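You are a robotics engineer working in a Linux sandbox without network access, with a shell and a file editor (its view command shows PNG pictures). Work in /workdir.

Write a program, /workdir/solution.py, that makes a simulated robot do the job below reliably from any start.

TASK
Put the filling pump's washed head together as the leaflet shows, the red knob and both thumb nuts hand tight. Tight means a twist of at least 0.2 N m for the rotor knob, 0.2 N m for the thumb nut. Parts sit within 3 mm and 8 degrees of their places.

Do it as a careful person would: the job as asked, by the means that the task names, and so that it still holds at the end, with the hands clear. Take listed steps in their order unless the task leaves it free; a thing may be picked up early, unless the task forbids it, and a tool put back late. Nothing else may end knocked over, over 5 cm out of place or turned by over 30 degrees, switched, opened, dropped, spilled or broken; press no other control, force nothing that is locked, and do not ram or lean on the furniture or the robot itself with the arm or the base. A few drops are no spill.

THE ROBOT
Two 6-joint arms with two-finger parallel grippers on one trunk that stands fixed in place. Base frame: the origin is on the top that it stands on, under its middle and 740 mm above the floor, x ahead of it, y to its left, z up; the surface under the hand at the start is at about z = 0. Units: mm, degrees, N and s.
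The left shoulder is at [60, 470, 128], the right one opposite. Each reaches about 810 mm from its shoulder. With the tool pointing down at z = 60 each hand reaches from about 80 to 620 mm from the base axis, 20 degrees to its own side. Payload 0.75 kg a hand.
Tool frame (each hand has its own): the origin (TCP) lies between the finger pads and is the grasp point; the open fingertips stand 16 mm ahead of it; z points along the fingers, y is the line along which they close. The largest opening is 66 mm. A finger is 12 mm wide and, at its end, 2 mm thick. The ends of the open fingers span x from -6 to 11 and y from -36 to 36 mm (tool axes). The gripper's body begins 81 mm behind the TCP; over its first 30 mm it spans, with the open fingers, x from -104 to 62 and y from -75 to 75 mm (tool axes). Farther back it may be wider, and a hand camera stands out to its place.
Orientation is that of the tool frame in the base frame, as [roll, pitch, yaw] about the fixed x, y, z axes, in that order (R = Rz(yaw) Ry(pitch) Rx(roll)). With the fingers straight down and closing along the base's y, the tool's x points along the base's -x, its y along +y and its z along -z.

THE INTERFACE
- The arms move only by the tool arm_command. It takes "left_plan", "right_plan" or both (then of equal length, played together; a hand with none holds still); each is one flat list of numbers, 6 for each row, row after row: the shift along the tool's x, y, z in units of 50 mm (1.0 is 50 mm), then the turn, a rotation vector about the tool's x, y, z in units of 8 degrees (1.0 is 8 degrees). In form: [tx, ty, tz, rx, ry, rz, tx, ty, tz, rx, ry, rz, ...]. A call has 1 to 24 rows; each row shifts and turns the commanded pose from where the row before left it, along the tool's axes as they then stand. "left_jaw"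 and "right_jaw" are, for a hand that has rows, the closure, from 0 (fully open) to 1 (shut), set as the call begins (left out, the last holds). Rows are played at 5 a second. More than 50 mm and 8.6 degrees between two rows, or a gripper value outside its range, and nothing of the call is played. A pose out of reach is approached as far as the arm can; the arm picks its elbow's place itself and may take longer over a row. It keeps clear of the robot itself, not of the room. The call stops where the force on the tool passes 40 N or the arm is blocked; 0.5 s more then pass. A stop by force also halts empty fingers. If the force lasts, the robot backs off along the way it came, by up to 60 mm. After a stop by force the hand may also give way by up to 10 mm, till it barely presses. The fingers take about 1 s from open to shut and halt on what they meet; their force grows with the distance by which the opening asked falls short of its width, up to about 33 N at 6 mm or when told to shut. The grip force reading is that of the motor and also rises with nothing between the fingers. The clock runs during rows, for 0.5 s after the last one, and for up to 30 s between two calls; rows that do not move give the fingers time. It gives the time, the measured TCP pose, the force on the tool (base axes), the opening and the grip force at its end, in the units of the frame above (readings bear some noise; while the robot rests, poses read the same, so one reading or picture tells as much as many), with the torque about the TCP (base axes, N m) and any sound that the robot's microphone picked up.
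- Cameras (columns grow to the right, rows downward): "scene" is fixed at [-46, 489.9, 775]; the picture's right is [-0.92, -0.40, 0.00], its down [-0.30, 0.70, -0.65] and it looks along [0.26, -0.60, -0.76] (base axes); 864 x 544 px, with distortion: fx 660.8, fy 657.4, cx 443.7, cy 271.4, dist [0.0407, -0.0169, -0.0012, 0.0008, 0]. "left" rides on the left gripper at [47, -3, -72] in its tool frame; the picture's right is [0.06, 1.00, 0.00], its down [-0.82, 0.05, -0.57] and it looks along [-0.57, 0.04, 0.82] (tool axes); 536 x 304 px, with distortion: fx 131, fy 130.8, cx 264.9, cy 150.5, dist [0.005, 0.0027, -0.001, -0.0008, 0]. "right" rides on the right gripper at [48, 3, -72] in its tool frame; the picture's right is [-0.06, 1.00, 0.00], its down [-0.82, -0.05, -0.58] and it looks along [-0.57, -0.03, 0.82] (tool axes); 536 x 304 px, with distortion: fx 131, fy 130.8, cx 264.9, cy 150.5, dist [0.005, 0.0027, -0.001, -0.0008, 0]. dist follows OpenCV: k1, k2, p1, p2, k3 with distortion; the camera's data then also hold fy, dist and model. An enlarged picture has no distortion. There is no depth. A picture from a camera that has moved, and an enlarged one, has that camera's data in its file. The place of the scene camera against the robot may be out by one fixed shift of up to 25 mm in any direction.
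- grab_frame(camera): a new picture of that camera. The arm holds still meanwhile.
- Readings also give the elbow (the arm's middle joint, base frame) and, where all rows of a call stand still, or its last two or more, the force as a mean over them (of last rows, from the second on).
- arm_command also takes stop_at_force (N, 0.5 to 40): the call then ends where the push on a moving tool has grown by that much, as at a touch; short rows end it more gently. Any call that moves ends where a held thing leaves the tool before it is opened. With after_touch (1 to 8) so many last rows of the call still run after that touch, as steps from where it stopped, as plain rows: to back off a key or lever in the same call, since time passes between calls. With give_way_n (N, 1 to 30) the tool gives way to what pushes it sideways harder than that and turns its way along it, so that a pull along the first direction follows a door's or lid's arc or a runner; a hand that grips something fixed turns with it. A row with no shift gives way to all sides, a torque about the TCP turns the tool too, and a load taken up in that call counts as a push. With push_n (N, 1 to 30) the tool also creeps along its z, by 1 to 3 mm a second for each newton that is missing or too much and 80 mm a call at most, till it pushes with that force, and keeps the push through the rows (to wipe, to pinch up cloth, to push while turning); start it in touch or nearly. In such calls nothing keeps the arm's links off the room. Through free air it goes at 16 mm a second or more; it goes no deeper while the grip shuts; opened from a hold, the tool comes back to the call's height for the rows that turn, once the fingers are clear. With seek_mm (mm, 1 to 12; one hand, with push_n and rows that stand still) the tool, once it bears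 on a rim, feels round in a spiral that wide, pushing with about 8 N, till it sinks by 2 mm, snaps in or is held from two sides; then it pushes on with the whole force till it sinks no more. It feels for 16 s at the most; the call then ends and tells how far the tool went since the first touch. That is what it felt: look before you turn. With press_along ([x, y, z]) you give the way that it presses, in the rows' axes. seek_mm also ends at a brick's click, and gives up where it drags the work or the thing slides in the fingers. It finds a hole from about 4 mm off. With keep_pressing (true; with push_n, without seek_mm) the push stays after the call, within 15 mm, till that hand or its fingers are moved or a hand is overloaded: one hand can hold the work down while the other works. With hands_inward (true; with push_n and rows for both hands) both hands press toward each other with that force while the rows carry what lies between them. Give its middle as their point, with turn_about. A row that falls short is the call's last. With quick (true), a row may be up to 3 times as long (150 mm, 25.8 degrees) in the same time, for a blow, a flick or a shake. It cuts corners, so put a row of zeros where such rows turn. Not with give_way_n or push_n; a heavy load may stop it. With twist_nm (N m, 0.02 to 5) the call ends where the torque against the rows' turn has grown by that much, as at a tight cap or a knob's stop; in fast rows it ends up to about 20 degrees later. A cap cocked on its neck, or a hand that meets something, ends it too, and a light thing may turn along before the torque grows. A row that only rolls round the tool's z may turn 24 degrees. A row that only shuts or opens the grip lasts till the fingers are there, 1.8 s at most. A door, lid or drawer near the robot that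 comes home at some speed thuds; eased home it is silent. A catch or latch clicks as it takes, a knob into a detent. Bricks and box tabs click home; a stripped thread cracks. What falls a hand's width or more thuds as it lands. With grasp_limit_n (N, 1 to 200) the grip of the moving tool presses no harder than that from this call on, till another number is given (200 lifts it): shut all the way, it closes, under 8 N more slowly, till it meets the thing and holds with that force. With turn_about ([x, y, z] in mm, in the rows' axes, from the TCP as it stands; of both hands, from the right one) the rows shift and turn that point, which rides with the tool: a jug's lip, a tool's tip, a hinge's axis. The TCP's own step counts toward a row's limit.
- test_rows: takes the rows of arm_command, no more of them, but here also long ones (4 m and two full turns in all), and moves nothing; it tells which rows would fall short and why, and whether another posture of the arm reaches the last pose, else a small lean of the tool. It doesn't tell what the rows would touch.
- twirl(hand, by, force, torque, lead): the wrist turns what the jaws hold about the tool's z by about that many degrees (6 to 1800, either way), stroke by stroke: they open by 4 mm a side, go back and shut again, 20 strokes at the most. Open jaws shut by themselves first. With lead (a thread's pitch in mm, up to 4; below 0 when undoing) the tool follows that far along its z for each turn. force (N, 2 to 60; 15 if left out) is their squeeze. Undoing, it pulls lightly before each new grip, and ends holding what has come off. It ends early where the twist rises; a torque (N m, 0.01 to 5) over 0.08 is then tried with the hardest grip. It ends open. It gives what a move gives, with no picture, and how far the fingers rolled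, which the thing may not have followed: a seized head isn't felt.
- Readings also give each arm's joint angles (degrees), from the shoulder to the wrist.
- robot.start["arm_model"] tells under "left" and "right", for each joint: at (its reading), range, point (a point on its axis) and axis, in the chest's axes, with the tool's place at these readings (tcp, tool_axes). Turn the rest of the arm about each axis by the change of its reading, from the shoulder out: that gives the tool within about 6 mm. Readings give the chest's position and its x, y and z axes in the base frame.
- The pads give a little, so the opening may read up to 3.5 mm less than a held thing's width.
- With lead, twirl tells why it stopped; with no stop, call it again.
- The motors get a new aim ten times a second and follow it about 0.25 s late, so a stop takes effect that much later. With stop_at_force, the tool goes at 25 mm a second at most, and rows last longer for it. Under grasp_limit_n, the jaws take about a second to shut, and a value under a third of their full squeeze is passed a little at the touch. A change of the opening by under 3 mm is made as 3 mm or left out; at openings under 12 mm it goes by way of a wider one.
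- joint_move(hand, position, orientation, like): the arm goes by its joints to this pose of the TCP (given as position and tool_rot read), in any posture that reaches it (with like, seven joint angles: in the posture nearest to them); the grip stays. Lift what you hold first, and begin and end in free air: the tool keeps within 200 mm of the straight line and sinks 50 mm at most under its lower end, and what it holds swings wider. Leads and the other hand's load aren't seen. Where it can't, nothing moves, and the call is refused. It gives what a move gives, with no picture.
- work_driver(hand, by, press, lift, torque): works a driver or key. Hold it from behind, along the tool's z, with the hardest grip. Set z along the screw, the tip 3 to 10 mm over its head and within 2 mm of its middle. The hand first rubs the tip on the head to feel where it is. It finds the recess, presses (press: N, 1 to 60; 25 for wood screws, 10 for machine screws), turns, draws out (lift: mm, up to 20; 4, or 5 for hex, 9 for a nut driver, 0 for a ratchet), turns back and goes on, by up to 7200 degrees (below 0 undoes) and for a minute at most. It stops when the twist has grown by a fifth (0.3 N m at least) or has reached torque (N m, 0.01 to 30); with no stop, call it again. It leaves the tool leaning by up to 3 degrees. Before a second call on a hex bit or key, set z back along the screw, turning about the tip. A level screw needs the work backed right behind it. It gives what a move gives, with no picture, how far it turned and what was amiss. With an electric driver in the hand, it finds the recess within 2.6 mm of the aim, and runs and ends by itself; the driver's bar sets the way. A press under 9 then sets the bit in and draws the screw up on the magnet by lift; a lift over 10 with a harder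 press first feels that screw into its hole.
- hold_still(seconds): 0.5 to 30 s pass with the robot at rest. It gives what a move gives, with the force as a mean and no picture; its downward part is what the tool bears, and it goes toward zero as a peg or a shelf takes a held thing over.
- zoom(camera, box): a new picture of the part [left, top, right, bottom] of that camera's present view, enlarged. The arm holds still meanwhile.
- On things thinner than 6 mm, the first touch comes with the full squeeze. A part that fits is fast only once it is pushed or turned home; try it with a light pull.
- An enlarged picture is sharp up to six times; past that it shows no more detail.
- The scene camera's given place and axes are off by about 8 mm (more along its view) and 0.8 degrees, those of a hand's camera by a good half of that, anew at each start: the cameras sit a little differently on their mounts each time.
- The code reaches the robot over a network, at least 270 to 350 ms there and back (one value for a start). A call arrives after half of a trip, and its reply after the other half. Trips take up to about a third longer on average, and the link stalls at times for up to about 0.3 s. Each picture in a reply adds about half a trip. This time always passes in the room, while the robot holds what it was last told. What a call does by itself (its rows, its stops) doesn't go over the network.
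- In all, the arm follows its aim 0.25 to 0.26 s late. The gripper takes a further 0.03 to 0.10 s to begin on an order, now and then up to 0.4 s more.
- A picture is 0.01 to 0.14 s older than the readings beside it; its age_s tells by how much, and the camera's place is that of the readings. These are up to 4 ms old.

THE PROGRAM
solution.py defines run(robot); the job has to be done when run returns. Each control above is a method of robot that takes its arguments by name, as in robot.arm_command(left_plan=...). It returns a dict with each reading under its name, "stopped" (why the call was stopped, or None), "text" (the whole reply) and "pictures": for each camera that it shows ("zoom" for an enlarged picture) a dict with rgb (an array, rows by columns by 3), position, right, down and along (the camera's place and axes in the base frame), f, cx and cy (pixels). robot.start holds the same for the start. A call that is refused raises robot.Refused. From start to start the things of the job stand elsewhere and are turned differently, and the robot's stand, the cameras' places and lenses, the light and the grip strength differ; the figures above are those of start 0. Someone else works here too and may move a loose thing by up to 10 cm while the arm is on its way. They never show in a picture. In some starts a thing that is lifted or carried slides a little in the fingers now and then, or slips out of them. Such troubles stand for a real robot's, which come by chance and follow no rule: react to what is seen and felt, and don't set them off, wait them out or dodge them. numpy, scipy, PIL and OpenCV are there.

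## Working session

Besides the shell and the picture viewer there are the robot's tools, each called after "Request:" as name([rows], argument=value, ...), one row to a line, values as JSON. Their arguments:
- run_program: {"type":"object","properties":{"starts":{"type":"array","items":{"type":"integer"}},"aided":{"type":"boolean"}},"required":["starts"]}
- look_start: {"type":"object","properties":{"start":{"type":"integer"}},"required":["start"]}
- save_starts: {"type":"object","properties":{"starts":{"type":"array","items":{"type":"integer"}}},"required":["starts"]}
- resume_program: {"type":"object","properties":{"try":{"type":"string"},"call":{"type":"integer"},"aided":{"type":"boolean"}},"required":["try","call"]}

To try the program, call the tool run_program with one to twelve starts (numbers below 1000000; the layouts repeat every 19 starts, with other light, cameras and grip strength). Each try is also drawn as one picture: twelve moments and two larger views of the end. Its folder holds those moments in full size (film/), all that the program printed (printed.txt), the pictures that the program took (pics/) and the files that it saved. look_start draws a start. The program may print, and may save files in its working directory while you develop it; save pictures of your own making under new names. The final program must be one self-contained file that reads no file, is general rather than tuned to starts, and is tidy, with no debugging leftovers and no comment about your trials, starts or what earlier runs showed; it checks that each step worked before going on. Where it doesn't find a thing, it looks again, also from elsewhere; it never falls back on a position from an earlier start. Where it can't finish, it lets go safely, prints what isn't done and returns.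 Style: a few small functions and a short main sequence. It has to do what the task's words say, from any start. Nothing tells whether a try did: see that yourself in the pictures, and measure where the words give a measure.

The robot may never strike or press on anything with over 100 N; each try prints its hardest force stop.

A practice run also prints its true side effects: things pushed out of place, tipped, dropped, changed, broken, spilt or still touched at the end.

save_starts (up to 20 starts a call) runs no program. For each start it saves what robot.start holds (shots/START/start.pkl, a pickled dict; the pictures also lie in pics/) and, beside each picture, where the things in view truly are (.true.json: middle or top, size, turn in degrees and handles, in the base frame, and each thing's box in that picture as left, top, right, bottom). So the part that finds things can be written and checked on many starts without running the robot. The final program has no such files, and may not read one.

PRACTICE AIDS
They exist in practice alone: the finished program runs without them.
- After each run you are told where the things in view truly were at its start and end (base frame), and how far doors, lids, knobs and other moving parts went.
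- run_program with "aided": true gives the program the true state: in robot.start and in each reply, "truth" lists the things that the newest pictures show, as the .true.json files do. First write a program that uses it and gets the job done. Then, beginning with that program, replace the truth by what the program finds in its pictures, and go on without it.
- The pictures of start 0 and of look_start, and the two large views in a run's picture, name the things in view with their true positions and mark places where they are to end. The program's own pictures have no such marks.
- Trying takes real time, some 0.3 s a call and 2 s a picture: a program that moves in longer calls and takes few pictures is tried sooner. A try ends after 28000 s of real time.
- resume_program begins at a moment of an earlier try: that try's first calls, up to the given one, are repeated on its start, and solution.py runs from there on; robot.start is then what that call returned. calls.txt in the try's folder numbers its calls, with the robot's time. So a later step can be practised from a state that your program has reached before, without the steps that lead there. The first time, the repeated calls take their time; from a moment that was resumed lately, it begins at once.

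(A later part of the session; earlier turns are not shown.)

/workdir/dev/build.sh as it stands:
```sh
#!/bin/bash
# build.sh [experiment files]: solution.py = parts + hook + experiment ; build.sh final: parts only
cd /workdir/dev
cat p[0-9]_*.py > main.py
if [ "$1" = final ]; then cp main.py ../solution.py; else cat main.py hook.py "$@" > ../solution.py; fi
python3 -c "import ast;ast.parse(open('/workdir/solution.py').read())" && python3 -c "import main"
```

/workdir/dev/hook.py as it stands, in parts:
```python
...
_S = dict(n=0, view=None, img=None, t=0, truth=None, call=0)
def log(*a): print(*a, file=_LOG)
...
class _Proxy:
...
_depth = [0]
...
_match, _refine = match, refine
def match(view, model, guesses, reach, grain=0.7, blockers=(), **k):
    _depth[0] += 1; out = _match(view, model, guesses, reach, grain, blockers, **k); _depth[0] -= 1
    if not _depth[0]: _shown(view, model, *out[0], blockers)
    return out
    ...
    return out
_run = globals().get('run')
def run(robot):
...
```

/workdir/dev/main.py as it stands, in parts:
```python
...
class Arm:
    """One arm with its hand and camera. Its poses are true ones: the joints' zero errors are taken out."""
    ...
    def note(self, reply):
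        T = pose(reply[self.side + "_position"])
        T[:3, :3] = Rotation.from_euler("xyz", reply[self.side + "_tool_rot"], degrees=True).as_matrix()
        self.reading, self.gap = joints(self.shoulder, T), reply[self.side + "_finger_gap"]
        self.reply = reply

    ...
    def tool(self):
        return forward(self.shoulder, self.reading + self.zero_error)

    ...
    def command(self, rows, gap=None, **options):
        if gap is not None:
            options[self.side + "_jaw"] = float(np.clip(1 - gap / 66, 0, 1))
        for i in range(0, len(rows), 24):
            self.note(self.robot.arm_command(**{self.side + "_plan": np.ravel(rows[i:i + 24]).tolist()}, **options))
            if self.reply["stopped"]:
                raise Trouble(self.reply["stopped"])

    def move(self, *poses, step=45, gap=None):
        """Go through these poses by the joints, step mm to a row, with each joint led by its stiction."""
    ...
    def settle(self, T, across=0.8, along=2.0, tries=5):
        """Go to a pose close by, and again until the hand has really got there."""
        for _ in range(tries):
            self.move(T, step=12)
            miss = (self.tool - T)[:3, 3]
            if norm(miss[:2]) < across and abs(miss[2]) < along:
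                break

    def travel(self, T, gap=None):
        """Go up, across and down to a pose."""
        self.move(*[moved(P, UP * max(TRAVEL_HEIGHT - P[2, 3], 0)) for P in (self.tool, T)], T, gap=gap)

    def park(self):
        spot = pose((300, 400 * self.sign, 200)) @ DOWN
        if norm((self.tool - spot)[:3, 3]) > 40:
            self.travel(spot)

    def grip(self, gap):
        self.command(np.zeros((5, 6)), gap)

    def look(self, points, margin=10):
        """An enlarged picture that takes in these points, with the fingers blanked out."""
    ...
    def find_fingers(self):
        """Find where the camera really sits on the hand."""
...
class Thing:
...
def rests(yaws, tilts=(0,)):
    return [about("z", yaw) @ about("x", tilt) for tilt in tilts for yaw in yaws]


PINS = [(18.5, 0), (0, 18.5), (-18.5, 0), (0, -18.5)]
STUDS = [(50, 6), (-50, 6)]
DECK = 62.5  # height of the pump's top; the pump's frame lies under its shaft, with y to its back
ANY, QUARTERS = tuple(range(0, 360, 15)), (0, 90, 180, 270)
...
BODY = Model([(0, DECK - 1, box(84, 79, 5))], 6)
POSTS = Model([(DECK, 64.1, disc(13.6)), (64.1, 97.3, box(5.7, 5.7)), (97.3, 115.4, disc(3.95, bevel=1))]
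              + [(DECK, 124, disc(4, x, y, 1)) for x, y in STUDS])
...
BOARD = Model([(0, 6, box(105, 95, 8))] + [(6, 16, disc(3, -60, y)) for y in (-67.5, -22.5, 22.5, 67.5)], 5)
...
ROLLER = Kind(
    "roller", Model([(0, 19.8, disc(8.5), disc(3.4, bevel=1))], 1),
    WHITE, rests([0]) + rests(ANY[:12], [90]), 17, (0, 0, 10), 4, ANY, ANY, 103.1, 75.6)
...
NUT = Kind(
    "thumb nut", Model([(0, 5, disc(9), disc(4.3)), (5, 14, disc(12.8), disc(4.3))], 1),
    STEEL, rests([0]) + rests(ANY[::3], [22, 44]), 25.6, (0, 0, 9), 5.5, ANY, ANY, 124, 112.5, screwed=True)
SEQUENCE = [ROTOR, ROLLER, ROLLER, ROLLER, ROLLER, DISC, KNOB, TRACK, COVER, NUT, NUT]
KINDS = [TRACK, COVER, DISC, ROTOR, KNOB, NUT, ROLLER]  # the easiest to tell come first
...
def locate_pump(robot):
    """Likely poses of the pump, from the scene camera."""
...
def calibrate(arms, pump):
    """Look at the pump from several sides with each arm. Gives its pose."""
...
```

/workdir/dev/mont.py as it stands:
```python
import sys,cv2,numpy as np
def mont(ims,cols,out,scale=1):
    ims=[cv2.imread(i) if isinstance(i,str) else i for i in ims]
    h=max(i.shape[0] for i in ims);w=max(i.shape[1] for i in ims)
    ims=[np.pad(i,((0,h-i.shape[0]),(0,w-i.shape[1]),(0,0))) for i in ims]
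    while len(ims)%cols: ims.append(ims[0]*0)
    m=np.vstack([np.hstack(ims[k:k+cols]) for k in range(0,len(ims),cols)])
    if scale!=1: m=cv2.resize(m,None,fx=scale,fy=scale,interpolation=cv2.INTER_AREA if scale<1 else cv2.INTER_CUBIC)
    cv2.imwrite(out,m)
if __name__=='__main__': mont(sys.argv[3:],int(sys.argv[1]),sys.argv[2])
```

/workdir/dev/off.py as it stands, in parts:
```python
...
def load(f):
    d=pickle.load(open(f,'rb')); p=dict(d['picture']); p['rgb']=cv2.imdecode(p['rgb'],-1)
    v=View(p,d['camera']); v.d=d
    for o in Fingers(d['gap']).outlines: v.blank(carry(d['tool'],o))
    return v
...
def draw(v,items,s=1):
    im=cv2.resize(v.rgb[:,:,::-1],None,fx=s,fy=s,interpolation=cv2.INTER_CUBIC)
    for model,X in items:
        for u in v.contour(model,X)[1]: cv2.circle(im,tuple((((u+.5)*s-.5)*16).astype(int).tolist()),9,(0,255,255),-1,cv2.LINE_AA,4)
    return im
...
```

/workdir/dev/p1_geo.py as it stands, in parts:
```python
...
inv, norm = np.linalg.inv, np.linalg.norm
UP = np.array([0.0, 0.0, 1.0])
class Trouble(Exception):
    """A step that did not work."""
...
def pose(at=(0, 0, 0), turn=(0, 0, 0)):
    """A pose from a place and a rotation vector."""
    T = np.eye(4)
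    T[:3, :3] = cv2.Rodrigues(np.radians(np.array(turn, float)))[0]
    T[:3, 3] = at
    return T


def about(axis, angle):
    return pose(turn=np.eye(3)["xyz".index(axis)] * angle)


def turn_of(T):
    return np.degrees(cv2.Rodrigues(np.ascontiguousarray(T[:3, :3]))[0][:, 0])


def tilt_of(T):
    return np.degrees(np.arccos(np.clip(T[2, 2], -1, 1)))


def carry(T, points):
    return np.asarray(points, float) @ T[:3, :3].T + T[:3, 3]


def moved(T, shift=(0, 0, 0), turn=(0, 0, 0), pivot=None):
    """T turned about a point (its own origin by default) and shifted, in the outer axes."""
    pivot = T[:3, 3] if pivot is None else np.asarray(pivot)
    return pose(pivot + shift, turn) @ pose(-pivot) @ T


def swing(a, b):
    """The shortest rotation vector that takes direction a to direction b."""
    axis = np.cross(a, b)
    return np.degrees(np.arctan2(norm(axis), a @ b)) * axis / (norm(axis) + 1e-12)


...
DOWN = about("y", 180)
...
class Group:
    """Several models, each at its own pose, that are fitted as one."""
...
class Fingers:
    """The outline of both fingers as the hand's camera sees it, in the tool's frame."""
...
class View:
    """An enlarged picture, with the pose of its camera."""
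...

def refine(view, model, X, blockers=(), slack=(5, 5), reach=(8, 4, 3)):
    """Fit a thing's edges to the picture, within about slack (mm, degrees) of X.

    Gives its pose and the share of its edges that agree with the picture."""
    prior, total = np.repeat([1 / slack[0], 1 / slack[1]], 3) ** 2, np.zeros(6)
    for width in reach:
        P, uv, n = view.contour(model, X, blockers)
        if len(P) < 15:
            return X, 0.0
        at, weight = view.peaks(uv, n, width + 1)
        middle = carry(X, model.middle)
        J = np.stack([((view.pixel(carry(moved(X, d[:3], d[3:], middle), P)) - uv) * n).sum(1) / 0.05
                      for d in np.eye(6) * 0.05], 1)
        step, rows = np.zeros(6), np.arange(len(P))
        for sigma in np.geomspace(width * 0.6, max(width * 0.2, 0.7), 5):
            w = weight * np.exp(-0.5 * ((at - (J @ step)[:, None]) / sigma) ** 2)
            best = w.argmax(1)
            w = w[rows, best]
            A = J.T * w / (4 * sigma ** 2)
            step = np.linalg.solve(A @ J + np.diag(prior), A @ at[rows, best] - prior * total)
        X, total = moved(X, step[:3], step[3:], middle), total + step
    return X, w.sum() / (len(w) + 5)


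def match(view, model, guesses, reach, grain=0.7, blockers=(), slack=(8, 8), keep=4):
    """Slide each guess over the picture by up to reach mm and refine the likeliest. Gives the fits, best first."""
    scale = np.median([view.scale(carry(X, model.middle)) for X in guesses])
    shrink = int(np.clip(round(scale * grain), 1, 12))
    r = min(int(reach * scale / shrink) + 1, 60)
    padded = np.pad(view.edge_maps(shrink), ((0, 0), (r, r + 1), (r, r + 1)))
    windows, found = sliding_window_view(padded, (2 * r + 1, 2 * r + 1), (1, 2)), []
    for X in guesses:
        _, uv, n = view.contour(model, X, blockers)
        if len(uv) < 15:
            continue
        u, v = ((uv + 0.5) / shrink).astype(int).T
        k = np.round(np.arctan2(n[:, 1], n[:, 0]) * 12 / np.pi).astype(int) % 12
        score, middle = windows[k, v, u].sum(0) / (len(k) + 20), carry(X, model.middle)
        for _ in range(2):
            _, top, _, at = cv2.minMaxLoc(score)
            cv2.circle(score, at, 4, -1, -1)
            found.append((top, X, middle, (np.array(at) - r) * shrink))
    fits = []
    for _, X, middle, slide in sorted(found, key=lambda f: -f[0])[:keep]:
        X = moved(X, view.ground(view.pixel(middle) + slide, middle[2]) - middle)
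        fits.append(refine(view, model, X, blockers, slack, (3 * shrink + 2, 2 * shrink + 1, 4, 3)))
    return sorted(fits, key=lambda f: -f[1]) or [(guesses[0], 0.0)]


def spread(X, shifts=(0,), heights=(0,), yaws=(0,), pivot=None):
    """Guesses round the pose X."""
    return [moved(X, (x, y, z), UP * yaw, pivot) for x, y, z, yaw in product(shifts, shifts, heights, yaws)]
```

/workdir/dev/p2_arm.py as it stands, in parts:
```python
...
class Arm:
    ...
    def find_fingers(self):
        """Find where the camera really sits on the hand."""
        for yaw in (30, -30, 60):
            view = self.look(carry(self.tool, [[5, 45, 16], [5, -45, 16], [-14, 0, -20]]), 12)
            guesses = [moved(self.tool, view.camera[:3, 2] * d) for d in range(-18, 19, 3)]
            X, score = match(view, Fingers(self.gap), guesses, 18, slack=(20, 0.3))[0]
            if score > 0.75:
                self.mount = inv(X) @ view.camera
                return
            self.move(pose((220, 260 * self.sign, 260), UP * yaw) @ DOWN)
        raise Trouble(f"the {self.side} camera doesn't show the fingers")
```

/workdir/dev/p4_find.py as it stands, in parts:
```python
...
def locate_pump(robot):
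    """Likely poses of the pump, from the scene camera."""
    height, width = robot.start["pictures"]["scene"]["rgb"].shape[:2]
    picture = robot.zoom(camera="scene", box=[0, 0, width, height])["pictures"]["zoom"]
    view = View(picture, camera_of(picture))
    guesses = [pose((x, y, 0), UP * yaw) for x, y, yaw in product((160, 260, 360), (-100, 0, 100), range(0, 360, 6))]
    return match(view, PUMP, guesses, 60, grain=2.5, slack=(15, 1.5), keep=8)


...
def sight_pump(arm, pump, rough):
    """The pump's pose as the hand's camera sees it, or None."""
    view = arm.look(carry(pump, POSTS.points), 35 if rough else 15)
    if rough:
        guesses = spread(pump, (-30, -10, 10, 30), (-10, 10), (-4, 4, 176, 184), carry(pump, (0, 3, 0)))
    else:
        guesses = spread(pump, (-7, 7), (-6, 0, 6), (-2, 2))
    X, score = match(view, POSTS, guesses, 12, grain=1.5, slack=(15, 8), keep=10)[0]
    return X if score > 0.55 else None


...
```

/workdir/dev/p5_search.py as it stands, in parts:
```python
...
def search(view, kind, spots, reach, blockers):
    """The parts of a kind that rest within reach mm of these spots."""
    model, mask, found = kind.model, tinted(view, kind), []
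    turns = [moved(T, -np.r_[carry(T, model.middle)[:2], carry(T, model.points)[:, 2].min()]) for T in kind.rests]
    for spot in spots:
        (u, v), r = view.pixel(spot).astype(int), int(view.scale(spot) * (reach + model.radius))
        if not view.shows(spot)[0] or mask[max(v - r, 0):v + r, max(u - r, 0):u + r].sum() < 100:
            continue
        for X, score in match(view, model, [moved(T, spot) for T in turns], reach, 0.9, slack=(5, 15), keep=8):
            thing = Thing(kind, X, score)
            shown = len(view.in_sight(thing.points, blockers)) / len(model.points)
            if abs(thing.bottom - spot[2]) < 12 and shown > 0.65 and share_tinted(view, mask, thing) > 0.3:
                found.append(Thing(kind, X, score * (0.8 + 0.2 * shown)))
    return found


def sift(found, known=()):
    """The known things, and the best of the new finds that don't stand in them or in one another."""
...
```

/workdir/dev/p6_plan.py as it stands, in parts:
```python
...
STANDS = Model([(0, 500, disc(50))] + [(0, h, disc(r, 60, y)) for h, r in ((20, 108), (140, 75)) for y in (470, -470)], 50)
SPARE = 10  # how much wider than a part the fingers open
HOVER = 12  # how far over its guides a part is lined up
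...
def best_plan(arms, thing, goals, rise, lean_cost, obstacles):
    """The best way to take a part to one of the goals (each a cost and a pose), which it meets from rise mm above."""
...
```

```bash
cd /workdir/dev
cat > p7_cell.py <<'EOF'
# ---------------------------------------------------------------- the table as the robot knows it

TILES = np.array([(x, y, 3.0) for x in range(30, 480, 70) for y in range(-420, 421, 70)])
LEDGE = [(x, y, DECK) for x in (-55, 0, 55) for y in (-57, 57)]  # where a part can be stood on the pump


class Cell:
    def __init__(self, robot):
        self.robot, self.arms = robot, [Arm(robot, "right"), Arm(robot, "left")]
        self.pump, self.board, self.loose, self.fitted = None, [], [], []

    def head(self):
        """The pump's posts and what has been fitted to them, in the pump's frame."""
        return [(POSTS, pose())] + [thing.solid for thing in self.fitted]

    def solids(self, but=None):
        built = [(model, self.pump @ X) for model, X in [(BODY, pose())] + self.head()]
        return built + self.board + [thing.solid for thing in self.loose if thing is not but]

    def use(self, arm):
        """Get the other arm out of this one's way."""
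        for other in self.arms:
            if other is not arm:
                other.park()
        return arm

    def find_pump(self):
        for arm in self.arms:
            arm.find_fingers()
            arm.park()
        self.pump = calibrate(self.arms, locate_pump(self.robot)[0][0])

    def find_board(self):
        arm = self.use(self.arms[1])
        arm.travel(pose((215, 215, 270)) @ DOWN)
        view = arm.look([(60, 50, 0), (60, 380, 0), (440, 215, 0)])
        guesses = [pose((x, y, 0), UP * yaw) for x, y, yaw in product((190, 310), (160, 270), range(-30, 31, 5))]
        X, score = match(view, BOARD, guesses, 70, 2.5, self.solids(), slack=(5, 2))[0]
        self.board = [(BOARD, pose((*X[:2, 3], 0), UP * turn_of(X)[2]))] * bool(score > 0.5)

    def survey(self):
        found = []
        for arm, x in product(self.arms, (400, 305, 210, 115)):
            y = 215 * arm.sign
            self.use(arm).travel(pose((x, y, 190)) @ DOWN)
            view = arm.look([(x - 105, y - 180, 10), (x - 105, y + 180, 10), (x + 50, y, 10)], 2)
            found += [t for kind in KINDS for t in search(view, kind, TILES, 40, [(BODY, self.pump)])]
        self.loose = sift(found)


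EOF
cat > p8_work.py <<'EOF'
# ---------------------------------------------------------------- handling the parts

def spot_of(cell, kind):
    """Where on the pump the next part of this kind goes."""
    count = sum(thing.kind is kind for thing in cell.fitted)
    return pose((*{ROLLER: PINS, NUT: STUDS}.get(kind, [(0, 0)])[count], kind.seat))


def choose(cell, thing):
    """Plan to fit a part at once if that goes well, else to stand it on the pump first. Tells which."""
    kind, obstacles = thing.kind, cell.solids(but=thing) + [(STANDS, pose())]
    steepest = 4 if kind.screwed else 30
    seats = [(0, cell.pump @ spot_of(cell, kind) @ about("z", yaw)) for yaw in kind.fits]
    direct = best_plan(cell.arms, thing, seats, kind.entry - kind.seat + HOVER,
                       lambda lean: (lean / 15) ** 2 if lean <= steepest else np.inf, obstacles)
    if direct.cost < 6 or len(kind.fits) == 1:
        return direct, True
    ledges = [(5, cell.pump @ pose(at, UP * yaw)) for at in LEDGE for yaw in ANY[::2] if kind is not NUT or at[1] < 0]
    staged = best_plan(cell.arms, thing, ledges, 20, lambda lean: 0, obstacles)
    return (direct, True) if direct.cost <= staged.cost else (staged, False)


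def inspect(arm, thing, blockers, reach):
    """A close look at a part that should be within reach mm of its known pose. Gives the part as it is seen."""
    view = arm.look(thing.points, reach)
    leans = [(0, 0, 0), swing(thing.pose[:3, 2], UP)] + [18 * T[:3, 0] for T in rests(QUARTERS)]
    guesses = [moved(thing.pose, UP * z, lean, thing.middle) for z in (-4, 0, 4) for lean in leans]
    return Thing(thing.kind, *match(view, thing.kind.model, guesses, reach, 0.6, blockers, (5, 12), keep=8)[0])


def approach(cell, thing):
    """Hover over a part, and look and plan again until the plan holds."""
    for looks in range(4):
        plan, final = choose(cell, thing)
        if plan.arm is None:
            raise Trouble(f"the {thing.kind.name} is out of reach")
        arm, hover = cell.use(plan.arm), moved(plan.start @ plan.grasp.tool, UP * 30)
        if looks and norm(turn_of(inv(arm.tool) @ hover)) < 20 and norm((arm.tool - hover)[:3, 3]) < 15:
            break
        arm.travel(hover, plan.grasp.width + SPARE)
        seen = inspect(arm, thing, cell.solids(but=thing), 15)
        if seen.score < 0.5:
            cell.loose.remove(thing)
            raise Trouble(f"the {thing.kind.name} isn't where it was")
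        thing.pose = seen.pose
    return plan, final


def in_hand(arm, kind, held, view, blockers=()):
    """The pose of the held part in the tool's frame."""
    guesses = [arm.tool @ moved(held, UP * z, (0, lean, 0), carry(held, kind.hold)) for z in (-3, 0, 3) for lean in (-8, 0, 8)]
    X, score = match(view, kind.model, guesses, 6, 0.4, blockers, (4, 8), keep=5)[0]
    if score < 0.4:
        raise Trouble(f"the {kind.name} isn't seen in the hand")
    return inv(arm.tool) @ X


def pick(cell, thing, plan):
    """Grip and lift a part. Gives its pose in the tool's frame."""
    arm, T = plan.arm, plan.start @ plan.grasp.tool
    arm.move(moved(T, UP * 25), moved(T, UP * 8), step=15, gap=plan.grasp.width + SPARE)
    arm.settle(T, 1.2, 1.5, 3)
    held = inv(arm.tool) @ plan.start
    held[1, 3] -= carry(held, thing.kind.hold)[1]
    arm.grip(0)
    if abs(arm.gap + 1.5 - plan.grasp.width) > 3.5:
        raise Trouble(f"the {thing.kind.name} wasn't caught")
    arm.move(moved(T, UP * 15), moved(T, UP * 40), step=15)
    cell.loose.remove(thing)
    return in_hand(arm, thing.kind, held, arm.look(carry(arm.tool @ held, thing.kind.model.points), 6))


def line_up(cell, arm, kind, held, goal):
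    """Look at the held part and the pump in one picture. Gives the part's pose in the hand, and the pump's."""
    head, X = Group(cell.head()), arm.tool @ held
    view = arm.look(np.vstack([carry(X, kind.model.points), carry(cell.pump, head.points)]), 4)
    held = in_hand(arm, kind, held, view)
    pump, score = match(view, head, [cell.pump], 5, 0.6, [(kind.model, arm.tool @ held)], (2, 0.5))[0]
    return held, pump


EOF
cat > e5.py <<'EOF'
def ck(cell,name):
    st=dict(pump=cell.pump,board=[X for _,X in cell.board],loose=[(t.kind.name,t.pose) for t in cell.loose],fitted=[(t.kind.name,t.pose) for t in cell.fitted],
        arms=[{k:v for k,v in a.__dict__.items() if k not in('robot','reply')} for a in cell.arms],t=_S['t'])
    _pk.dump(st,open(f'ck_{name}.pkl','wb')); log('CHECKPOINT',name,'call',_S['call'],'t',_S['t'])
def restore(robot,f):
    st=_pk.load(open(f,'rb')); K={k.name:k for k in KINDS}; cell=Cell.__new__(Cell); cell.robot=robot; cell.arms=[]
    for d in st['arms']:
        a=Arm.__new__(Arm); a.__dict__.update(d); a.robot=robot; a.note(robot.start); cell.arms.append(a)
    cell.pump=st['pump']; cell.board=[(BOARD,X) for X in st['board']]
    cell.loose=[Thing(K[n],X) for n,X in st['loose']]; cell.fitted=[Thing(K[n],X) for n,X in st['fitted']]
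    return cell
def show(tag,T): log('   ',tag,T[:3,3],'turn',turn_of(T))
def tr(name): return [(t['centre'],t['tilt'],t['yaw']) for t in _S['truth'] or [] if name.split()[-1] in t['name'].split()[-1]]
def place(cell,arm,kind,held,plan):
    spot=inv(cell.pump)@plan.goal; rise=kind.entry-kind.seat
    arm.travel(moved(plan.goal,UP*(rise+HOVER))@inv(held))
    held,pump=line_up(cell,arm,kind,held,spot); show('held',inv(plan.grasp.tool)@inv(held)); show('pump',inv(cell.pump)@pump)
    at=lambda h: moved(pump@spot,UP*h)@inv(held)
    arm.settle(at(rise+4),0.6,2)
    held,pump=line_up(cell,arm,kind,held,spot); show('held',inv(plan.grasp.tool)@inv(held)); show('pump',inv(cell.pump)@pump)
    arm.settle(at(rise+3),0.6,2)
    off=lambda:inv(pump@spot)@arm.tool@held
    show('above',off())
    for h in np.linspace(rise,0,int(rise/7)+2)[1:]:
        arm.move(at(h),step=4); show(f'at {h:.0f}',off())
        if off()[2,3]>h+4:
            arm.command(np.zeros((2,6)),push_n=8,seek_mm=4,press_along=list(arm.tool[:3,:3].T@-UP)); show('sought',off())
            break
    log('truth',tr(kind.name))
    arm.grip(plan.grasp.width+6)
    arm.move(moved(arm.tool,UP*15),moved(arm.tool,UP*(rise+25)),step=15)
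    seen=inspect(arm,Thing(kind,pump@spot),cell.solids(),8); show(f'seen {seen.score:.2f}',inv(pump@spot)@seen.pose); log('truth',tr(kind.name))
    cell.fitted.append(Thing(kind,spot))
def set_down(cell,arm,kind,held,plan):
    arm.travel(moved(plan.goal,UP*20)@inv(held))
    held=in_hand(arm,kind,held,arm.look(carry(arm.tool@held,kind.model.points),6)); show('held',inv(plan.grasp.tool)@inv(held))
    arm.move(moved(plan.goal,UP*8)@inv(held),step=8); arm.settle(moved(plan.goal,UP*-1)@inv(held),3,2,2)
    arm.grip(plan.grasp.width+SPARE); arm.move(moved(arm.tool,UP*15),moved(arm.tool,UP*40),step=15)
    cell.loose.append(Thing(kind,plan.goal))
def do(cell,kind):
    log('=====',kind.name)
    thing=[t for t in cell.loose if t.kind is kind][0]
    for _ in range(3):
        plan,final=approach(cell,thing); log('plan',plan.arm.side,plan.grasp.lean,round(plan.cost,1),final,'truth',tr(kind.name))
        held=pick(cell,thing,plan); show('held',inv(plan.grasp.tool)@inv(held))
        if final: return place(cell,plan.arm,kind,held,plan)
        set_down(cell,plan.arm,kind,held,plan); thing=cell.loose[-1]
def experiment(robot):
    cell=Cell(robot); cell.find_pump(); cell.find_board(); cell.survey(); ck(cell,'survey')
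    for t in cell.loose: log(t.kind.name,t.middle,round(t.score,2),round(tilt_of(t.pose)))
    for i,k in enumerate(SEQUENCE[:6]):
        do(cell,k); ck(cell,i)
EOF
./build.sh e5.py
```

```text
(no output)
```

Request:
run_program(starts=[0,3], aided=true)

```text
start 0: the program crashed; ended at 126 s after 45 calls; force stops 0; side effects: none; picture: runs/008_start0/film.png
truly, at the start (base frame, mm): filling pump middle [224.0, -56.0, 62.0], turned -94.0 degrees; pump rotor middle [340.0, 197.0, 24.0], turned 84.0 degrees; pump roller middle [100.0, 205.0, 8.0], turned 92.0 degrees; pump roller middle [211.0, 192.0, 16.0], turned -113.0 degrees; pump roller middle [102.0, 125.0, 8.0], turned 98.0 degrees; pump roller middle [135.0, 90.0, 16.0], turned -170.0 degrees; rotor disc middle [332.0, 88.0, 10.0], turned 81.0 degrees; tube track middle [305.0, -282.0, 29.0], turned 176.0 degrees; pump cover middle [118.0, -265.0, 18.0], turned 144.0 degrees; rotor knob middle [211.0, 123.0, 16.0], turned -180.0 degrees; thumb nut middle [208.0, 269.0, 8.0], turned 119.0 degrees; thumb nut middle [265.0, 132.0, 13.0], turned 81.0 degrees; rotor parts board middle [225.0, 165.0, 8.0], turned -90.0 degrees; filling pump leaflet middle [521.0, -120.0, 133.0], turned -92.0 degrees; teal t-shirt middle [493.0, 378.0, 44.0], its own corners (two of the hem, then the upper outer ends) [[587.0, 386.0, 4.0], [482.0, 359.0, 2.0], [573.0, 507.0, 12.0], [562.0, 318.0, 1.0]], the middle of its top edge [383.0, 410.0, 5.0], 12% lying open; track parts board middle [235.0, -265.0, 3.0], turned -90.0 degrees
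truly, at the end (base frame, mm): filling pump middle [224.0, -56.0, 62.0], turned -94.0 degrees; pump rotor middle [340.0, 197.0, 24.0], turned 84.0 degrees; pump roller middle [100.0, 205.0, 8.0], turned 92.0 degrees; pump roller middle [211.0, 192.0, 16.0], turned -113.0 degrees; pump roller middle [102.0, 125.0, 8.0], turned 98.0 degrees; pump roller middle [135.0, 90.0, 16.0], turned -170.0 degrees; rotor disc middle [332.0, 88.0, 10.0], turned 81.0 degrees; tube track middle [305.0, -282.0, 29.0], turned 176.0 degrees; pump cover middle [118.0, -265.0, 18.0], turned 144.0 degrees; rotor knob middle [211.0, 123.0, 16.0], turned -180.0 degrees; thumb nut middle [208.0, 269.0, 8.0], turned 119.0 degrees; thumb nut middle [265.0, 132.0, 13.0], turned 81.0 degrees; rotor parts board middle [225.0, 165.0, 8.0], turned -90.0 degrees; teal t-shirt middle [493.0, 378.0, 44.0], its own corners (two of the hem, then the upper outer ends) [[587.0, 386.0, 4.0], [482.0, 359.0, 2.0], [573.0, 507.0, 12.0], [562.0, 318.0, 1.0]], the middle of its top edge [383.0, 410.0, 5.0], 12% lying open; track parts board middle [235.0, -265.0, 3.0], turned -90.0 degrees; green t-shirt middle [482.0, -494.0, 46.0], its own corners (two of the hem, then the upper outer ends) [[383.0, -451.0, 2.0], [415.0, -469.0, 1.0], [385.0, -533.0, 30.0], [385.0, -519.0, 4.0]], the middle of its top edge [540.0, -515.0, 79.0], 12% lying open
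Traceback (most recent call last):
  File "solution.py", line 955, in run
    try: (globals().get('experiment') or _run)(_Proxy(robot))
         ~~~~~~~~~~~~~~~~~~~~~~~~~~~~~~~~~~~~~^^^^^^^^^^^^^^^
  File "solution.py", line 1008, in experiment
    do(cell,k); ck(cell,i)
    ~~^^^^^^^^
  File "solution.py", line 1000, in do
    plan,final=approach(cell,thing); log('plan',plan.arm.side,plan.grasp.lean,round(plan.cost,1),final,'truth',tr(kind.name))
               ~~~~~~~~^^^^^^^^^^^^
  File "solution.py", line 855, in approach
    seen = inspect(arm, thing, cell.solids(but=thing), 15)
  File "solution.py", line 842, in inspect
    return Thing(thing.kind, *match(view, thing.kind.model, guesses, reach, 0.6, blockers, (5, 12), keep=8)[0])
                              ~~~~~^^^^^^^^^^^^^^^^^^^^^^^^^^^^^^^^^^^^^^^^^^^^^^^^^^^^^^^^^^^^^^^^^^^^^^^^
TypeError: match() takes from 4 to 6 positional arguments but 7 were given

start 3: the program crashed; ended at 12 s after 8 calls; force stops 0; side effects: none; picture: runs/008_start3/film.png
truly, at the start (base frame, mm): filling pump middle [230.0, -52.0, 62.0], turned -94.0 degrees; pump rotor middle [273.0, 255.0, 26.0], turned 83.0 degrees; pump roller middle [135.0, 247.0, 16.0], turned -14.0 degrees; pump roller middle [199.0, 226.0, 16.0], turned 123.0 degrees; pump roller middle [165.0, 142.0, 16.0], turned -90.0 degrees; pump roller middle [127.0, 138.0, 16.0], turned -169.0 degrees; rotor disc middle [335.0, 153.0, 10.0], turned -113.0 degrees; tube track middle [298.0, -361.0, 29.0], turned -60.0 degrees; pump cover middle [162.0, -218.0, 19.0], turned -4.0 degrees; rotor knob middle [159.0, 79.0, 16.0], turned 140.0 degrees; thumb nut middle [217.0, 165.0, 13.0], turned -90.0 degrees; thumb nut middle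 [214.0, 93.0, 13.0], turned 85.0 degrees; filling pump leaflet middle [496.0, 24.0, 133.0], turned -92.0 degrees; rotor parts board middle [225.0, 165.0, 8.0], turned -90.0 degrees; teal t-shirt middle [493.0, 377.0, 44.0], its own corners (two of the hem, then the upper outer ends) [[587.0, 386.0, 4.0], [483.0, 358.0, 2.0], [574.0, 506.0, 12.0], [562.0, 318.0, 1.0]], the middle of its top edge [383.0, 410.0, 5.0], 12% lying open; track parts board middle [235.0, -265.0, 3.0], turned -90.0 degrees
truly, at the end (base frame, mm): filling pump middle [230.0, -52.0, 62.0], turned -94.0 degrees; pump rotor middle [273.0, 255.0, 26.0], turned 83.0 degrees; pump roller middle [135.0, 247.0, 16.0], turned -14.0 degrees; pump roller middle [199.0, 226.0, 16.0], turned 123.0 degrees; pump roller middle [165.0, 142.0, 16.0], turned -90.0 degrees; pump roller middle [127.0, 138.0, 16.0], turned -169.0 degrees; rotor disc middle [335.0, 153.0, 10.0], turned -113.0 degrees; tube track middle [298.0, -361.0, 29.0], turned -60.0 degrees; pump cover middle [162.0, -218.0, 19.0], turned -4.0 degrees; rotor knob middle [159.0, 79.0, 16.0], turned 140.0 degrees; thumb nut middle [217.0, 165.0, 13.0], turned -90.0 degrees; thumb nut middle [214.0, 93.0, 13.0], turned 85.0 degrees; track parts board middle [235.0, -265.0, 3.0], turned -90.0 degrees; green t-shirt middle [481.0, -494.0, 46.0], its own corners (two of the hem, then the upper outer ends) [[383.0, -451.0, 2.0], [415.0, -470.0, 1.0], [385.0, -534.0, 30.0], [385.0, -519.0, 4.0]], the middle of its top edge [540.0, -515.0, 79.0], 12% lying open; rotor parts board middle [225.0, 165.0, 8.0], turned -90.0 degrees; teal t-shirt middle [493.0, 377.0, 44.0], its own corners (two of the hem, then the upper outer ends) [[587.0, 386.0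, 4.0], [483.0, 358.0, 2.0], [574.0, 506.0, 12.0], [562.0, 318.0, 1.0]], the middle of its top edge [383.0, 410.0, 5.0], 12% lying open
Traceback (most recent call last):
  File "solution.py", line 955, in run
    try: (globals().get('experiment') or _run)(_Proxy(robot))
         ~~~~~~~~~~~~~~~~~~~~~~~~~~~~~~~~~~~~~^^^^^^^^^^^^^^^
  File "solution.py", line 1005, in experiment
    cell=Cell(robot); cell.find_pump(); cell.find_board(); cell.survey(); ck(cell,'survey')
                      ~~~~~~~~~~~~~~^^
  File "solution.py", line 793, in find_pump
    arm.find_fingers()
    ~~~~~~~~~~~~~~~~^^
  File "solution.py", line 469, in find_fingers
    raise Trouble(f"the {self.side} camera doesn't show the fingers")
<run_path>.Trouble: the left camera doesn't show the fingers
```

```bash
cd /workdir; cut -c1-170 runs/008_start3/log.txt; grep -v "^  #" runs/008_start0/log.txt | grep -v -E "v0?(1[2-9]|2[01]) (ROLLER|NUT|TRACK|COVER|DISC|ROTOR|KNOB)" | tail -32 | cut -c1-120; python3 dev/mont.py 2 /tmp/a.png runs/008_start3/v00[1-4].jpg
```

```text
    v1 Fingers 0.89 at [283.7 -34.4 261.7] tilt 179.3 yaw -179.7
  #2 3.4 arm_c right_plan=11 | [300.2, -398.9, 199.7] F [4.6, 1.6, 0.5] M [-0.03, -0.31, 0.0] g 66.0 0.0  
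    v2 Fingers 0.45 at [315.2 272.7 263.6] tilt 179.0 yaw 179.8
  #4 5.4 arm_c left_plan=4 | [220.5, 258.8, 260.5] F [6.7, -7.0, 5.8] M [0.3, 0.14, -0.04] g 66.0 0.0  
    v3 Fingers 0.43 at [228.3 266.3 236.6] tilt 179.8 yaw -150.1
  #6 8.3 arm_c left_plan=8 | [218.2, 262.3, 260.0] F [4.9, -4.6, 3.3] M [0.16, 0.21, -0.01] g 66.0 0.0  
    v4 Fingers 0.42 at [219.3 253.6 248.3] tilt 179.3 yaw 150.4
  #8 11.9 arm_c left_plan=11 | [220.2, 259.8, 258.8] F [-3.3, 2.5, -4.2] M [0.07, 0.09, -0.04] g 66.0 0.1  
real 16 cpu 0
    v1 Fingers 0.89 at [281.4 -54.9 256.1] tilt 179.3 yaw -179.7
    v2 Fingers 0.92 at [320.1 268.8 255.5] tilt 179.5 yaw -179.8
    v3 PUMP 0.64 at [233.3 -54.   83.6] tilt 0.6 yaw -94.0
    v4 POSTS 0.65 at [225.9 -56.7  92.7] tilt 0.1 yaw -95.9
    v5 POSTS 0.74 at [225.4 -56.5  92.2] tilt 0.6 yaw -96.1
    v6 POSTS 0.62 at [223.4 -57.4  94. ] tilt 0.4 yaw -95.0
    v7 POSTS 0.70 at [223.4 -56.1  95.1] tilt 0.6 yaw -94.6
    v8 POSTS 0.62 at [227.6 -52.9  89. ] tilt 2.1 yaw -95.2
    v9 POSTS 0.65 at [222.5 -55.7  93.1] tilt 0.2 yaw -94.5
    v10 POSTS 0.60 at [222.4 -53.7  92.8] tilt 0.3 yaw -94.0
    v11 POSTS 0.72 at [222.9 -57.6  93.5] tilt 0.4 yaw -93.7
    v12 BOARD 0.39 at [229.7 165.8  12. ] tilt 2.2 yaw -1.0
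CHECKPOINT survey call 43 t 116.8
track [ 303.1 -281.6   28.7] 0.85 0
cover [ 116.4 -266.4   18.1] 0.81 6
disc [332.2  83.4   5.7] 0.78 12
rotor [339.4 194.7  21.7] 0.68 10
knob [209.7 122.   17.6] 0.76 2
thumb nut [263.7 127.6  13.7] 0.78 21
thumb nut [207.8 270.2   5.7] 0.77 19
roller [ 99.4 204.2   8.1] 0.73 85
roller [100.9 124.9   9. ] 0.7 88
roller [210.5 191.5  14.1] 0.69 3
roller [134.1  88.5  14. ] 0.67 2
===== rotor
real 212 cpu 48
```

View /tmp/a.png

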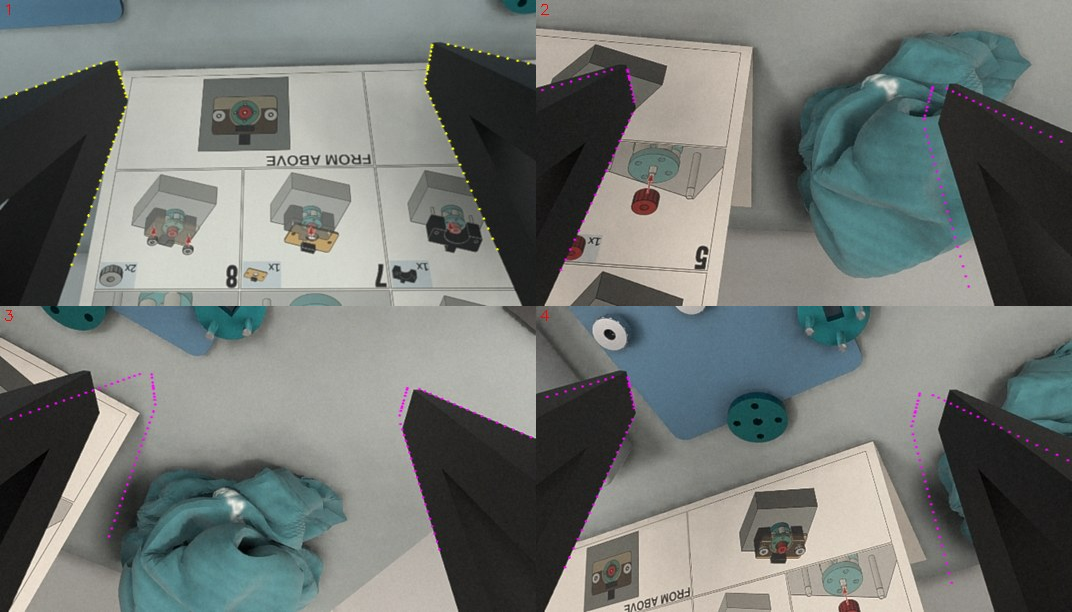

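```bash
cd /workdir/dev; cat > t6.py <<'EOF'
from off import *
def raw(f):
    d=pickle.load(open(f,'rb')); p=dict(d['picture']); p['rgb']=cv2.imdecode(p['rgb'],-1); v=View(p,d['camera']); v.d=d; return v
for f in ['008_start3/v002','008_start3/v003','008_start3/v004','008_start3/v001']+[f'007_start{s}/v00{i}' for s in (0,1,2,4,5,6,8,10,11,12,17,18) for i in (1,2)]:
    v=raw(f'/workdir/runs/{f}.pkl'); T=v.d['tool']; t0=time.time()
    g=[moved(T,v.camera[:3,2]*d) for d in range(-30,31,3)]
    X,sc=match(v,Fingers(66),g,25,1.0,slack=(20,.3),keep=10)[0]
    print(f[4:],round(sc,2),(inv(X)@v.camera)[:3,3]-v.d['mount'][:3,3],turn_of(inv(X)@T),end=' | ' if f[-1]=='1' else '\n')
EOF
python3 t6.py
```

```text
start3/v002 0.91 [ 0.3  4.  11.8] [ 0.   0.1 -0.1]
start3/v003 0.45 [ 7.4 -0.2  2.2] [-0.1  0.   0.1]
start3/v004 0.9 [ 0.3  4.1 11.9] [ 0.1  0.1 -0.1]
start3/v001 0.89 [-3.  -1.4  7.8] [0.2 0.1 0.1] | start0/v001 0.89 [-2.9  2.2  2.4] [ 0.3  0.1 -0. ] | start0/v002 0.92 [ 1.   2.2 -0.3] [-0.2  0.1  0.3]
start1/v001 0.92 [ 2.8 -5.1 -2.9] [-0.1  0.1  0. ] | start1/v002 0.83 [-4.5  1.1 -1.7] [-0.1  0.4 -0. ]
start2/v001 0.9 [ 1.7 -3.5 -1.1] [0.1 0.  0.3] | start2/v002 0.91 [-2.9  1.1  3.6] [ 0.3  0.  -0.2]
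start4/v001 0.88 [-0.5 -0.7  1.2] [ 0.2 -0.1 -0.5] | start4/v002 0.91 [ 6.2  2.2 -4.9] [-0. -0.  0.]
start5/v001 0.9 [-0.2  3.7  0.1] [ 0.2  0.2 -0.1] | start5/v002 0.93 [ 5.   1.1 -6.8] [-0.2  0.1  0. ]
start6/v001 0.89 [ 1.2  6.1 -6.4] [ 0.1  0.3 -0.1] | start6/v002 0.92 [ 5.1 -0.3 -3.8] [ 0.2  0.1 -0.2]
start8/v001 0.84 [-4.1 -5.   5.3] [ 0.6  0.  -0.2] | start8/v002 0.93 [ 4.6 -0.3 -4.4] [ 0.   0.1 -0.2]
start10/v001 0.86 [ 2.1 -2.7 -5.6] [ 0.3  0.1 -0. ] | start10/v002 0.91 [ 1.  -6.6 -4.6] [-0.3  0.1  0.3]
start11/v001 0.88 [ 1.7 -1.1  0.7] [-0.   0.2  0.2] | start11/v002 0.91 [ 0.3  4.8 -2.9] [ 0.1  0.1 -0.1]
start12/v001 0.85 [0.9 2.4 2.8] [0.2 0.2 0.1] | start12/v002 0.87 [-0.8  4.1  2.2] [-0.4  0.1  0.4]
start17/v001 0.86 [-1.8  2.8 -1.2] [-0.   0.3  0.1] | start17/v002 0.89 [-3.4 -0.7  1.6] [-0.3 -0.1  0.4]
start18/v001 0.88 [ 2.7 -1.1  3. ] [-0.1  0.1  0.2] | start18/v002 0.87 [ 3.3  0.8 -4.8] [-0.1  0.2 -0.2]
```

```bash
cd /workdir/dev; python3 - <<'EOF'
s=open('p2_arm.py').read()
s=s.replace("""            guesses = [moved(self.tool, view.camera[:3, 2] * d) for d in range(-18, 19, 3)]
            X, score = match(view, Fingers(self.gap), guesses, 18, slack=(20, 0.3))[0]""","""            guesses = spread(self.tool, (-12, -4, 4, 12), range(-18, 19, 3))
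            X, score = match(view, Fingers(self.gap), guesses, 6, 1.0, slack=(20, 0.3), keep=10)[0]""")
open('p2_arm.py','w').write(s)
s=open('hook.py').read()
s=s.replace("def match(view, model, guesses, reach, grain=0.7, blockers=(), **k):","def match(view, model, guesses, reach, grain=0.7, blockers=(), *a, **k):").replace("grain, blockers, **k); _depth","grain, blockers, *a, **k); _depth")
s=s.replace("_run = globals()","""_search = search
def search(view, *a):
    _depth[0] += 1; out = _search(view, *a); _depth[0] -= 1
    return out
_run = globals()""")
s=s.replace("""    try: (globals().get('experiment') or _run)(_Proxy(robot))
""","""    try: (globals().get('experiment') or _run)(_Proxy(robot))
    except Exception as e:
        import traceback; log(traceback.format_exc()); print('CRASH', repr(e))
""")
open('hook.py','w').write(s)
s=open('t6.py').read().replace("g=[moved(T,v.camera[:3,2]*d) for d in range(-30,31,3)]","g=spread(T,(-12,-4,4,12),range(-18,19,3))").replace("g,25,1.0","g,6,1.0").replace("print(f[4:],round(sc,2),(inv(X)@v.camera)[:3,3]-v.d['mount'][:3,3],turn_of(inv(X)@T),end=' | ' if f[-1]=='1' else '\\n')","print(round(sc,2),end=' ')")
open('t6.py','w').write(s)
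EOF
./build.sh e5.py; python3 t6.py; python3 - <<'EOF'
import cv2,pickle,sys
sys.path.insert(0,'/workdir/dev')
from mont import mont
mont([cv2.imread('/workdir/runs/008_start0/v012.jpg'),cv2.imread('/workdir/runs/008_start0/v021.jpg')],2,'/tmp/a.png')
EOF
```

```text
0.91 0.92 0.9 0.89 0.89 0.92 0.92 0.83 0.9 0.91 0.88 0.91 0.9 0.93 0.89 0.92 0.84 0.92 0.86 0.91 0.88 0.91 0.85 0.87 0.86 0.89 0.88 0.87 
```

View /tmp/a.png

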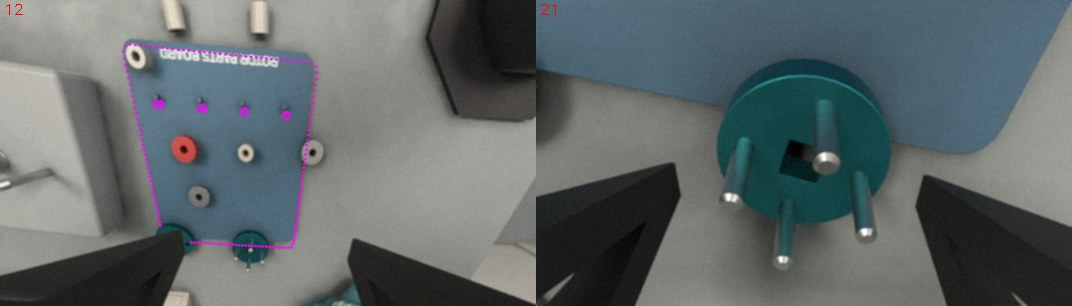

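```bash
cd /workdir/dev; python3 - <<'EOF'
import re
def sub(f,*pairs):
    s=open(f).read()
    for a,b in pairs:
        assert a in s,(f,a); s=s.replace(a,b)
    open(f,'w').write(s)
sub('p1_geo.py',("def refine(view, model, X, blockers=(), slack=(5, 5), reach=(8, 4, 3)):","def refine(view, model, X, blockers, slack, reach):"),
 ("within about slack (mm, degrees) of X.","within about slack (shift, height, tilt, yaw) of X."),
 ("np.repeat([1 / slack[0], 1 / slack[1]], 3) ** 2","1 / np.repeat(slack, [2, 1, 2, 1]) ** 2"),
 ("grain=0.7, blockers=(), slack=(8, 8), keep=4","grain=0.7, blockers=(), slack=(8, 8, 8, 8), keep=4"))
sub('p2_arm.py',("slack=(20, 0.3)","slack=(20, 20, 0.3, 0.3)"))
sub('p4_find.py',("slack=(15, 1.5)","slack=(15, 15, 1.5, 1.5)"),("slack=(15, 8)","slack=(15, 15, 8, 8)"))
sub('p5_search.py',("slack=(5, 15)","slack=(5, 5, 15, 15)"))
sub('p7_cell.py',("70, 2.5, self.solids(), slack=(5, 2))[0]","70, 2.0, self.solids(), (9, 1, 0.2, 3), keep=8)[0]"),("score > 0.5)","score > 0.4)"))
sub('p8_work.py',("(5, 12), keep=8","(5, 5, 12, 12), keep=8"),("(4, 8), keep=5","(4, 4, 8, 8), keep=5"),("(2, 0.5))","(2, 2, 0.5, 0.5))"))
sub('t6.py',("slack=(20,.3)","slack=(20,20,.3,.3)"))
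EOF
cat > sub.py <<'EOF'
def sub(f,*pairs):
    f='/workdir/dev/'+f; s=open(f).read()
    for a,b in pairs:
        assert a in s,(f,a); s=s.replace(a,b)
    open(f,'w').write(s)
EOF
./build.sh e5.py; python3 - <<'EOF'
from off import *
v=load('/workdir/runs/008_start0/v012.pkl')
g=[pose((x, y, 0), UP * yaw) for x, y, yaw in product((190, 310), (160, 270), range(-30, 31, 5))]
for X,sc in match(v,BOARD,g,70,2.0,[],(9,1,.2,3),keep=8): print(round(sc,2),X[:3,3],turn_of(X))
EOF
```

```text
0.37 [228.  164.4   0.6] [-0.  0.  0.]
0.27 [194.8 164.3   0.6] [-0.  -0.   0.4]
0.2 [235.6 152.3  -0.2] [-0.  0.  0.]
0.17 [235.9 160.6   0.3] [ 0.  -0.   6.3]
0.16 [293.9 166.9   0.1] [-0.  -0.   2.8]
0.15 [236.9 153.7   0.1] [ 0.  -0.  11.6]
0.15 [237.3 160.7   0.2] [ 0.  -0.  -4.3]
0.11 [217.5  91.3  -0.2] [ 0.  -0.   2.5]
```

```bash
cd /workdir/dev; python3 - <<'EOF'
from off import *
v=load('/workdir/runs/008_start0/v012.pkl')
X=pose((224,164.4,0)); print(refine(v,BOARD,X,[],(9,1,.2,3),(4,3)))
cv2.imwrite('/tmp/a.png',draw(v,[(BOARD,X)],3)[90:780,330:1020])
EOF
```

```text
(array([[  1. ,  -0. ,  -0. , 222.5],
       [  0. ,   1. ,   0. , 163.8],
       [  0. ,  -0. ,   1. ,  -0.5],
       [  0. ,   0. ,   0. ,   1. ]]), np.float64(0.5114801691239373))
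```

View /tmp/a.png

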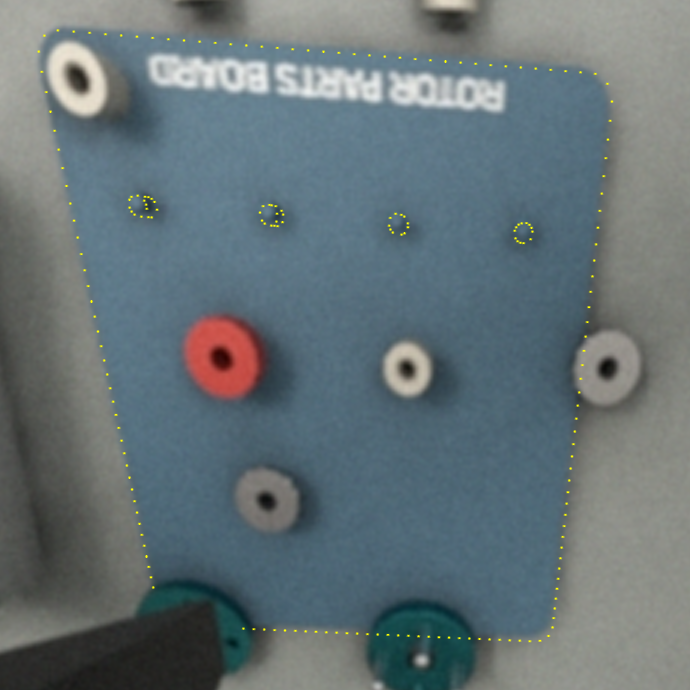

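```bash
cd /workdir/dev; python3 - <<'EOF'
from sub import sub
sub('p7_cell.py',("""[pose((x, y, 0), UP * yaw) for x, y, yaw in product((190, 310), (160, 270), range(-30, 31, 5))]""","spread(pose((250, 215, 0)), range(-105, 106, 30), yaws=range(-18, 19, 3))"),("guesses, 70, 2.0, self.solids(), (9, 1, 0.2, 3), keep=8)","guesses, 17, 2.0, self.solids(), (9, 1, 0.2, 3), keep=12)"),("score > 0.4)","score > 0.35)"))
EOF
./build.sh e5.py; python3 - <<'EOF'
from off import *
v=load('/workdir/runs/008_start0/v012.pkl'); t=time.time()
g=spread(pose((250, 215, 0)), range(-105, 106, 30), yaws=range(-18, 19, 3))
for X,sc in match(v,BOARD,g,17,2.0,[],(9,1,.2,3),keep=12)[:3]: print(round(sc,2),X[:3,3],turn_of(X),time.time()-t)
EOF
```

```text
0.52 [222.5 163.9  -0.5] [-0.  -0.   0.2] 0.7496747970581055
0.52 [222.5 163.9  -0.4] [-0.  -0.   0.2] 0.7499630451202393
0.51 [222.5 164.   -0.4] [-0.  -0.   0.2] 0.750058650970459
```

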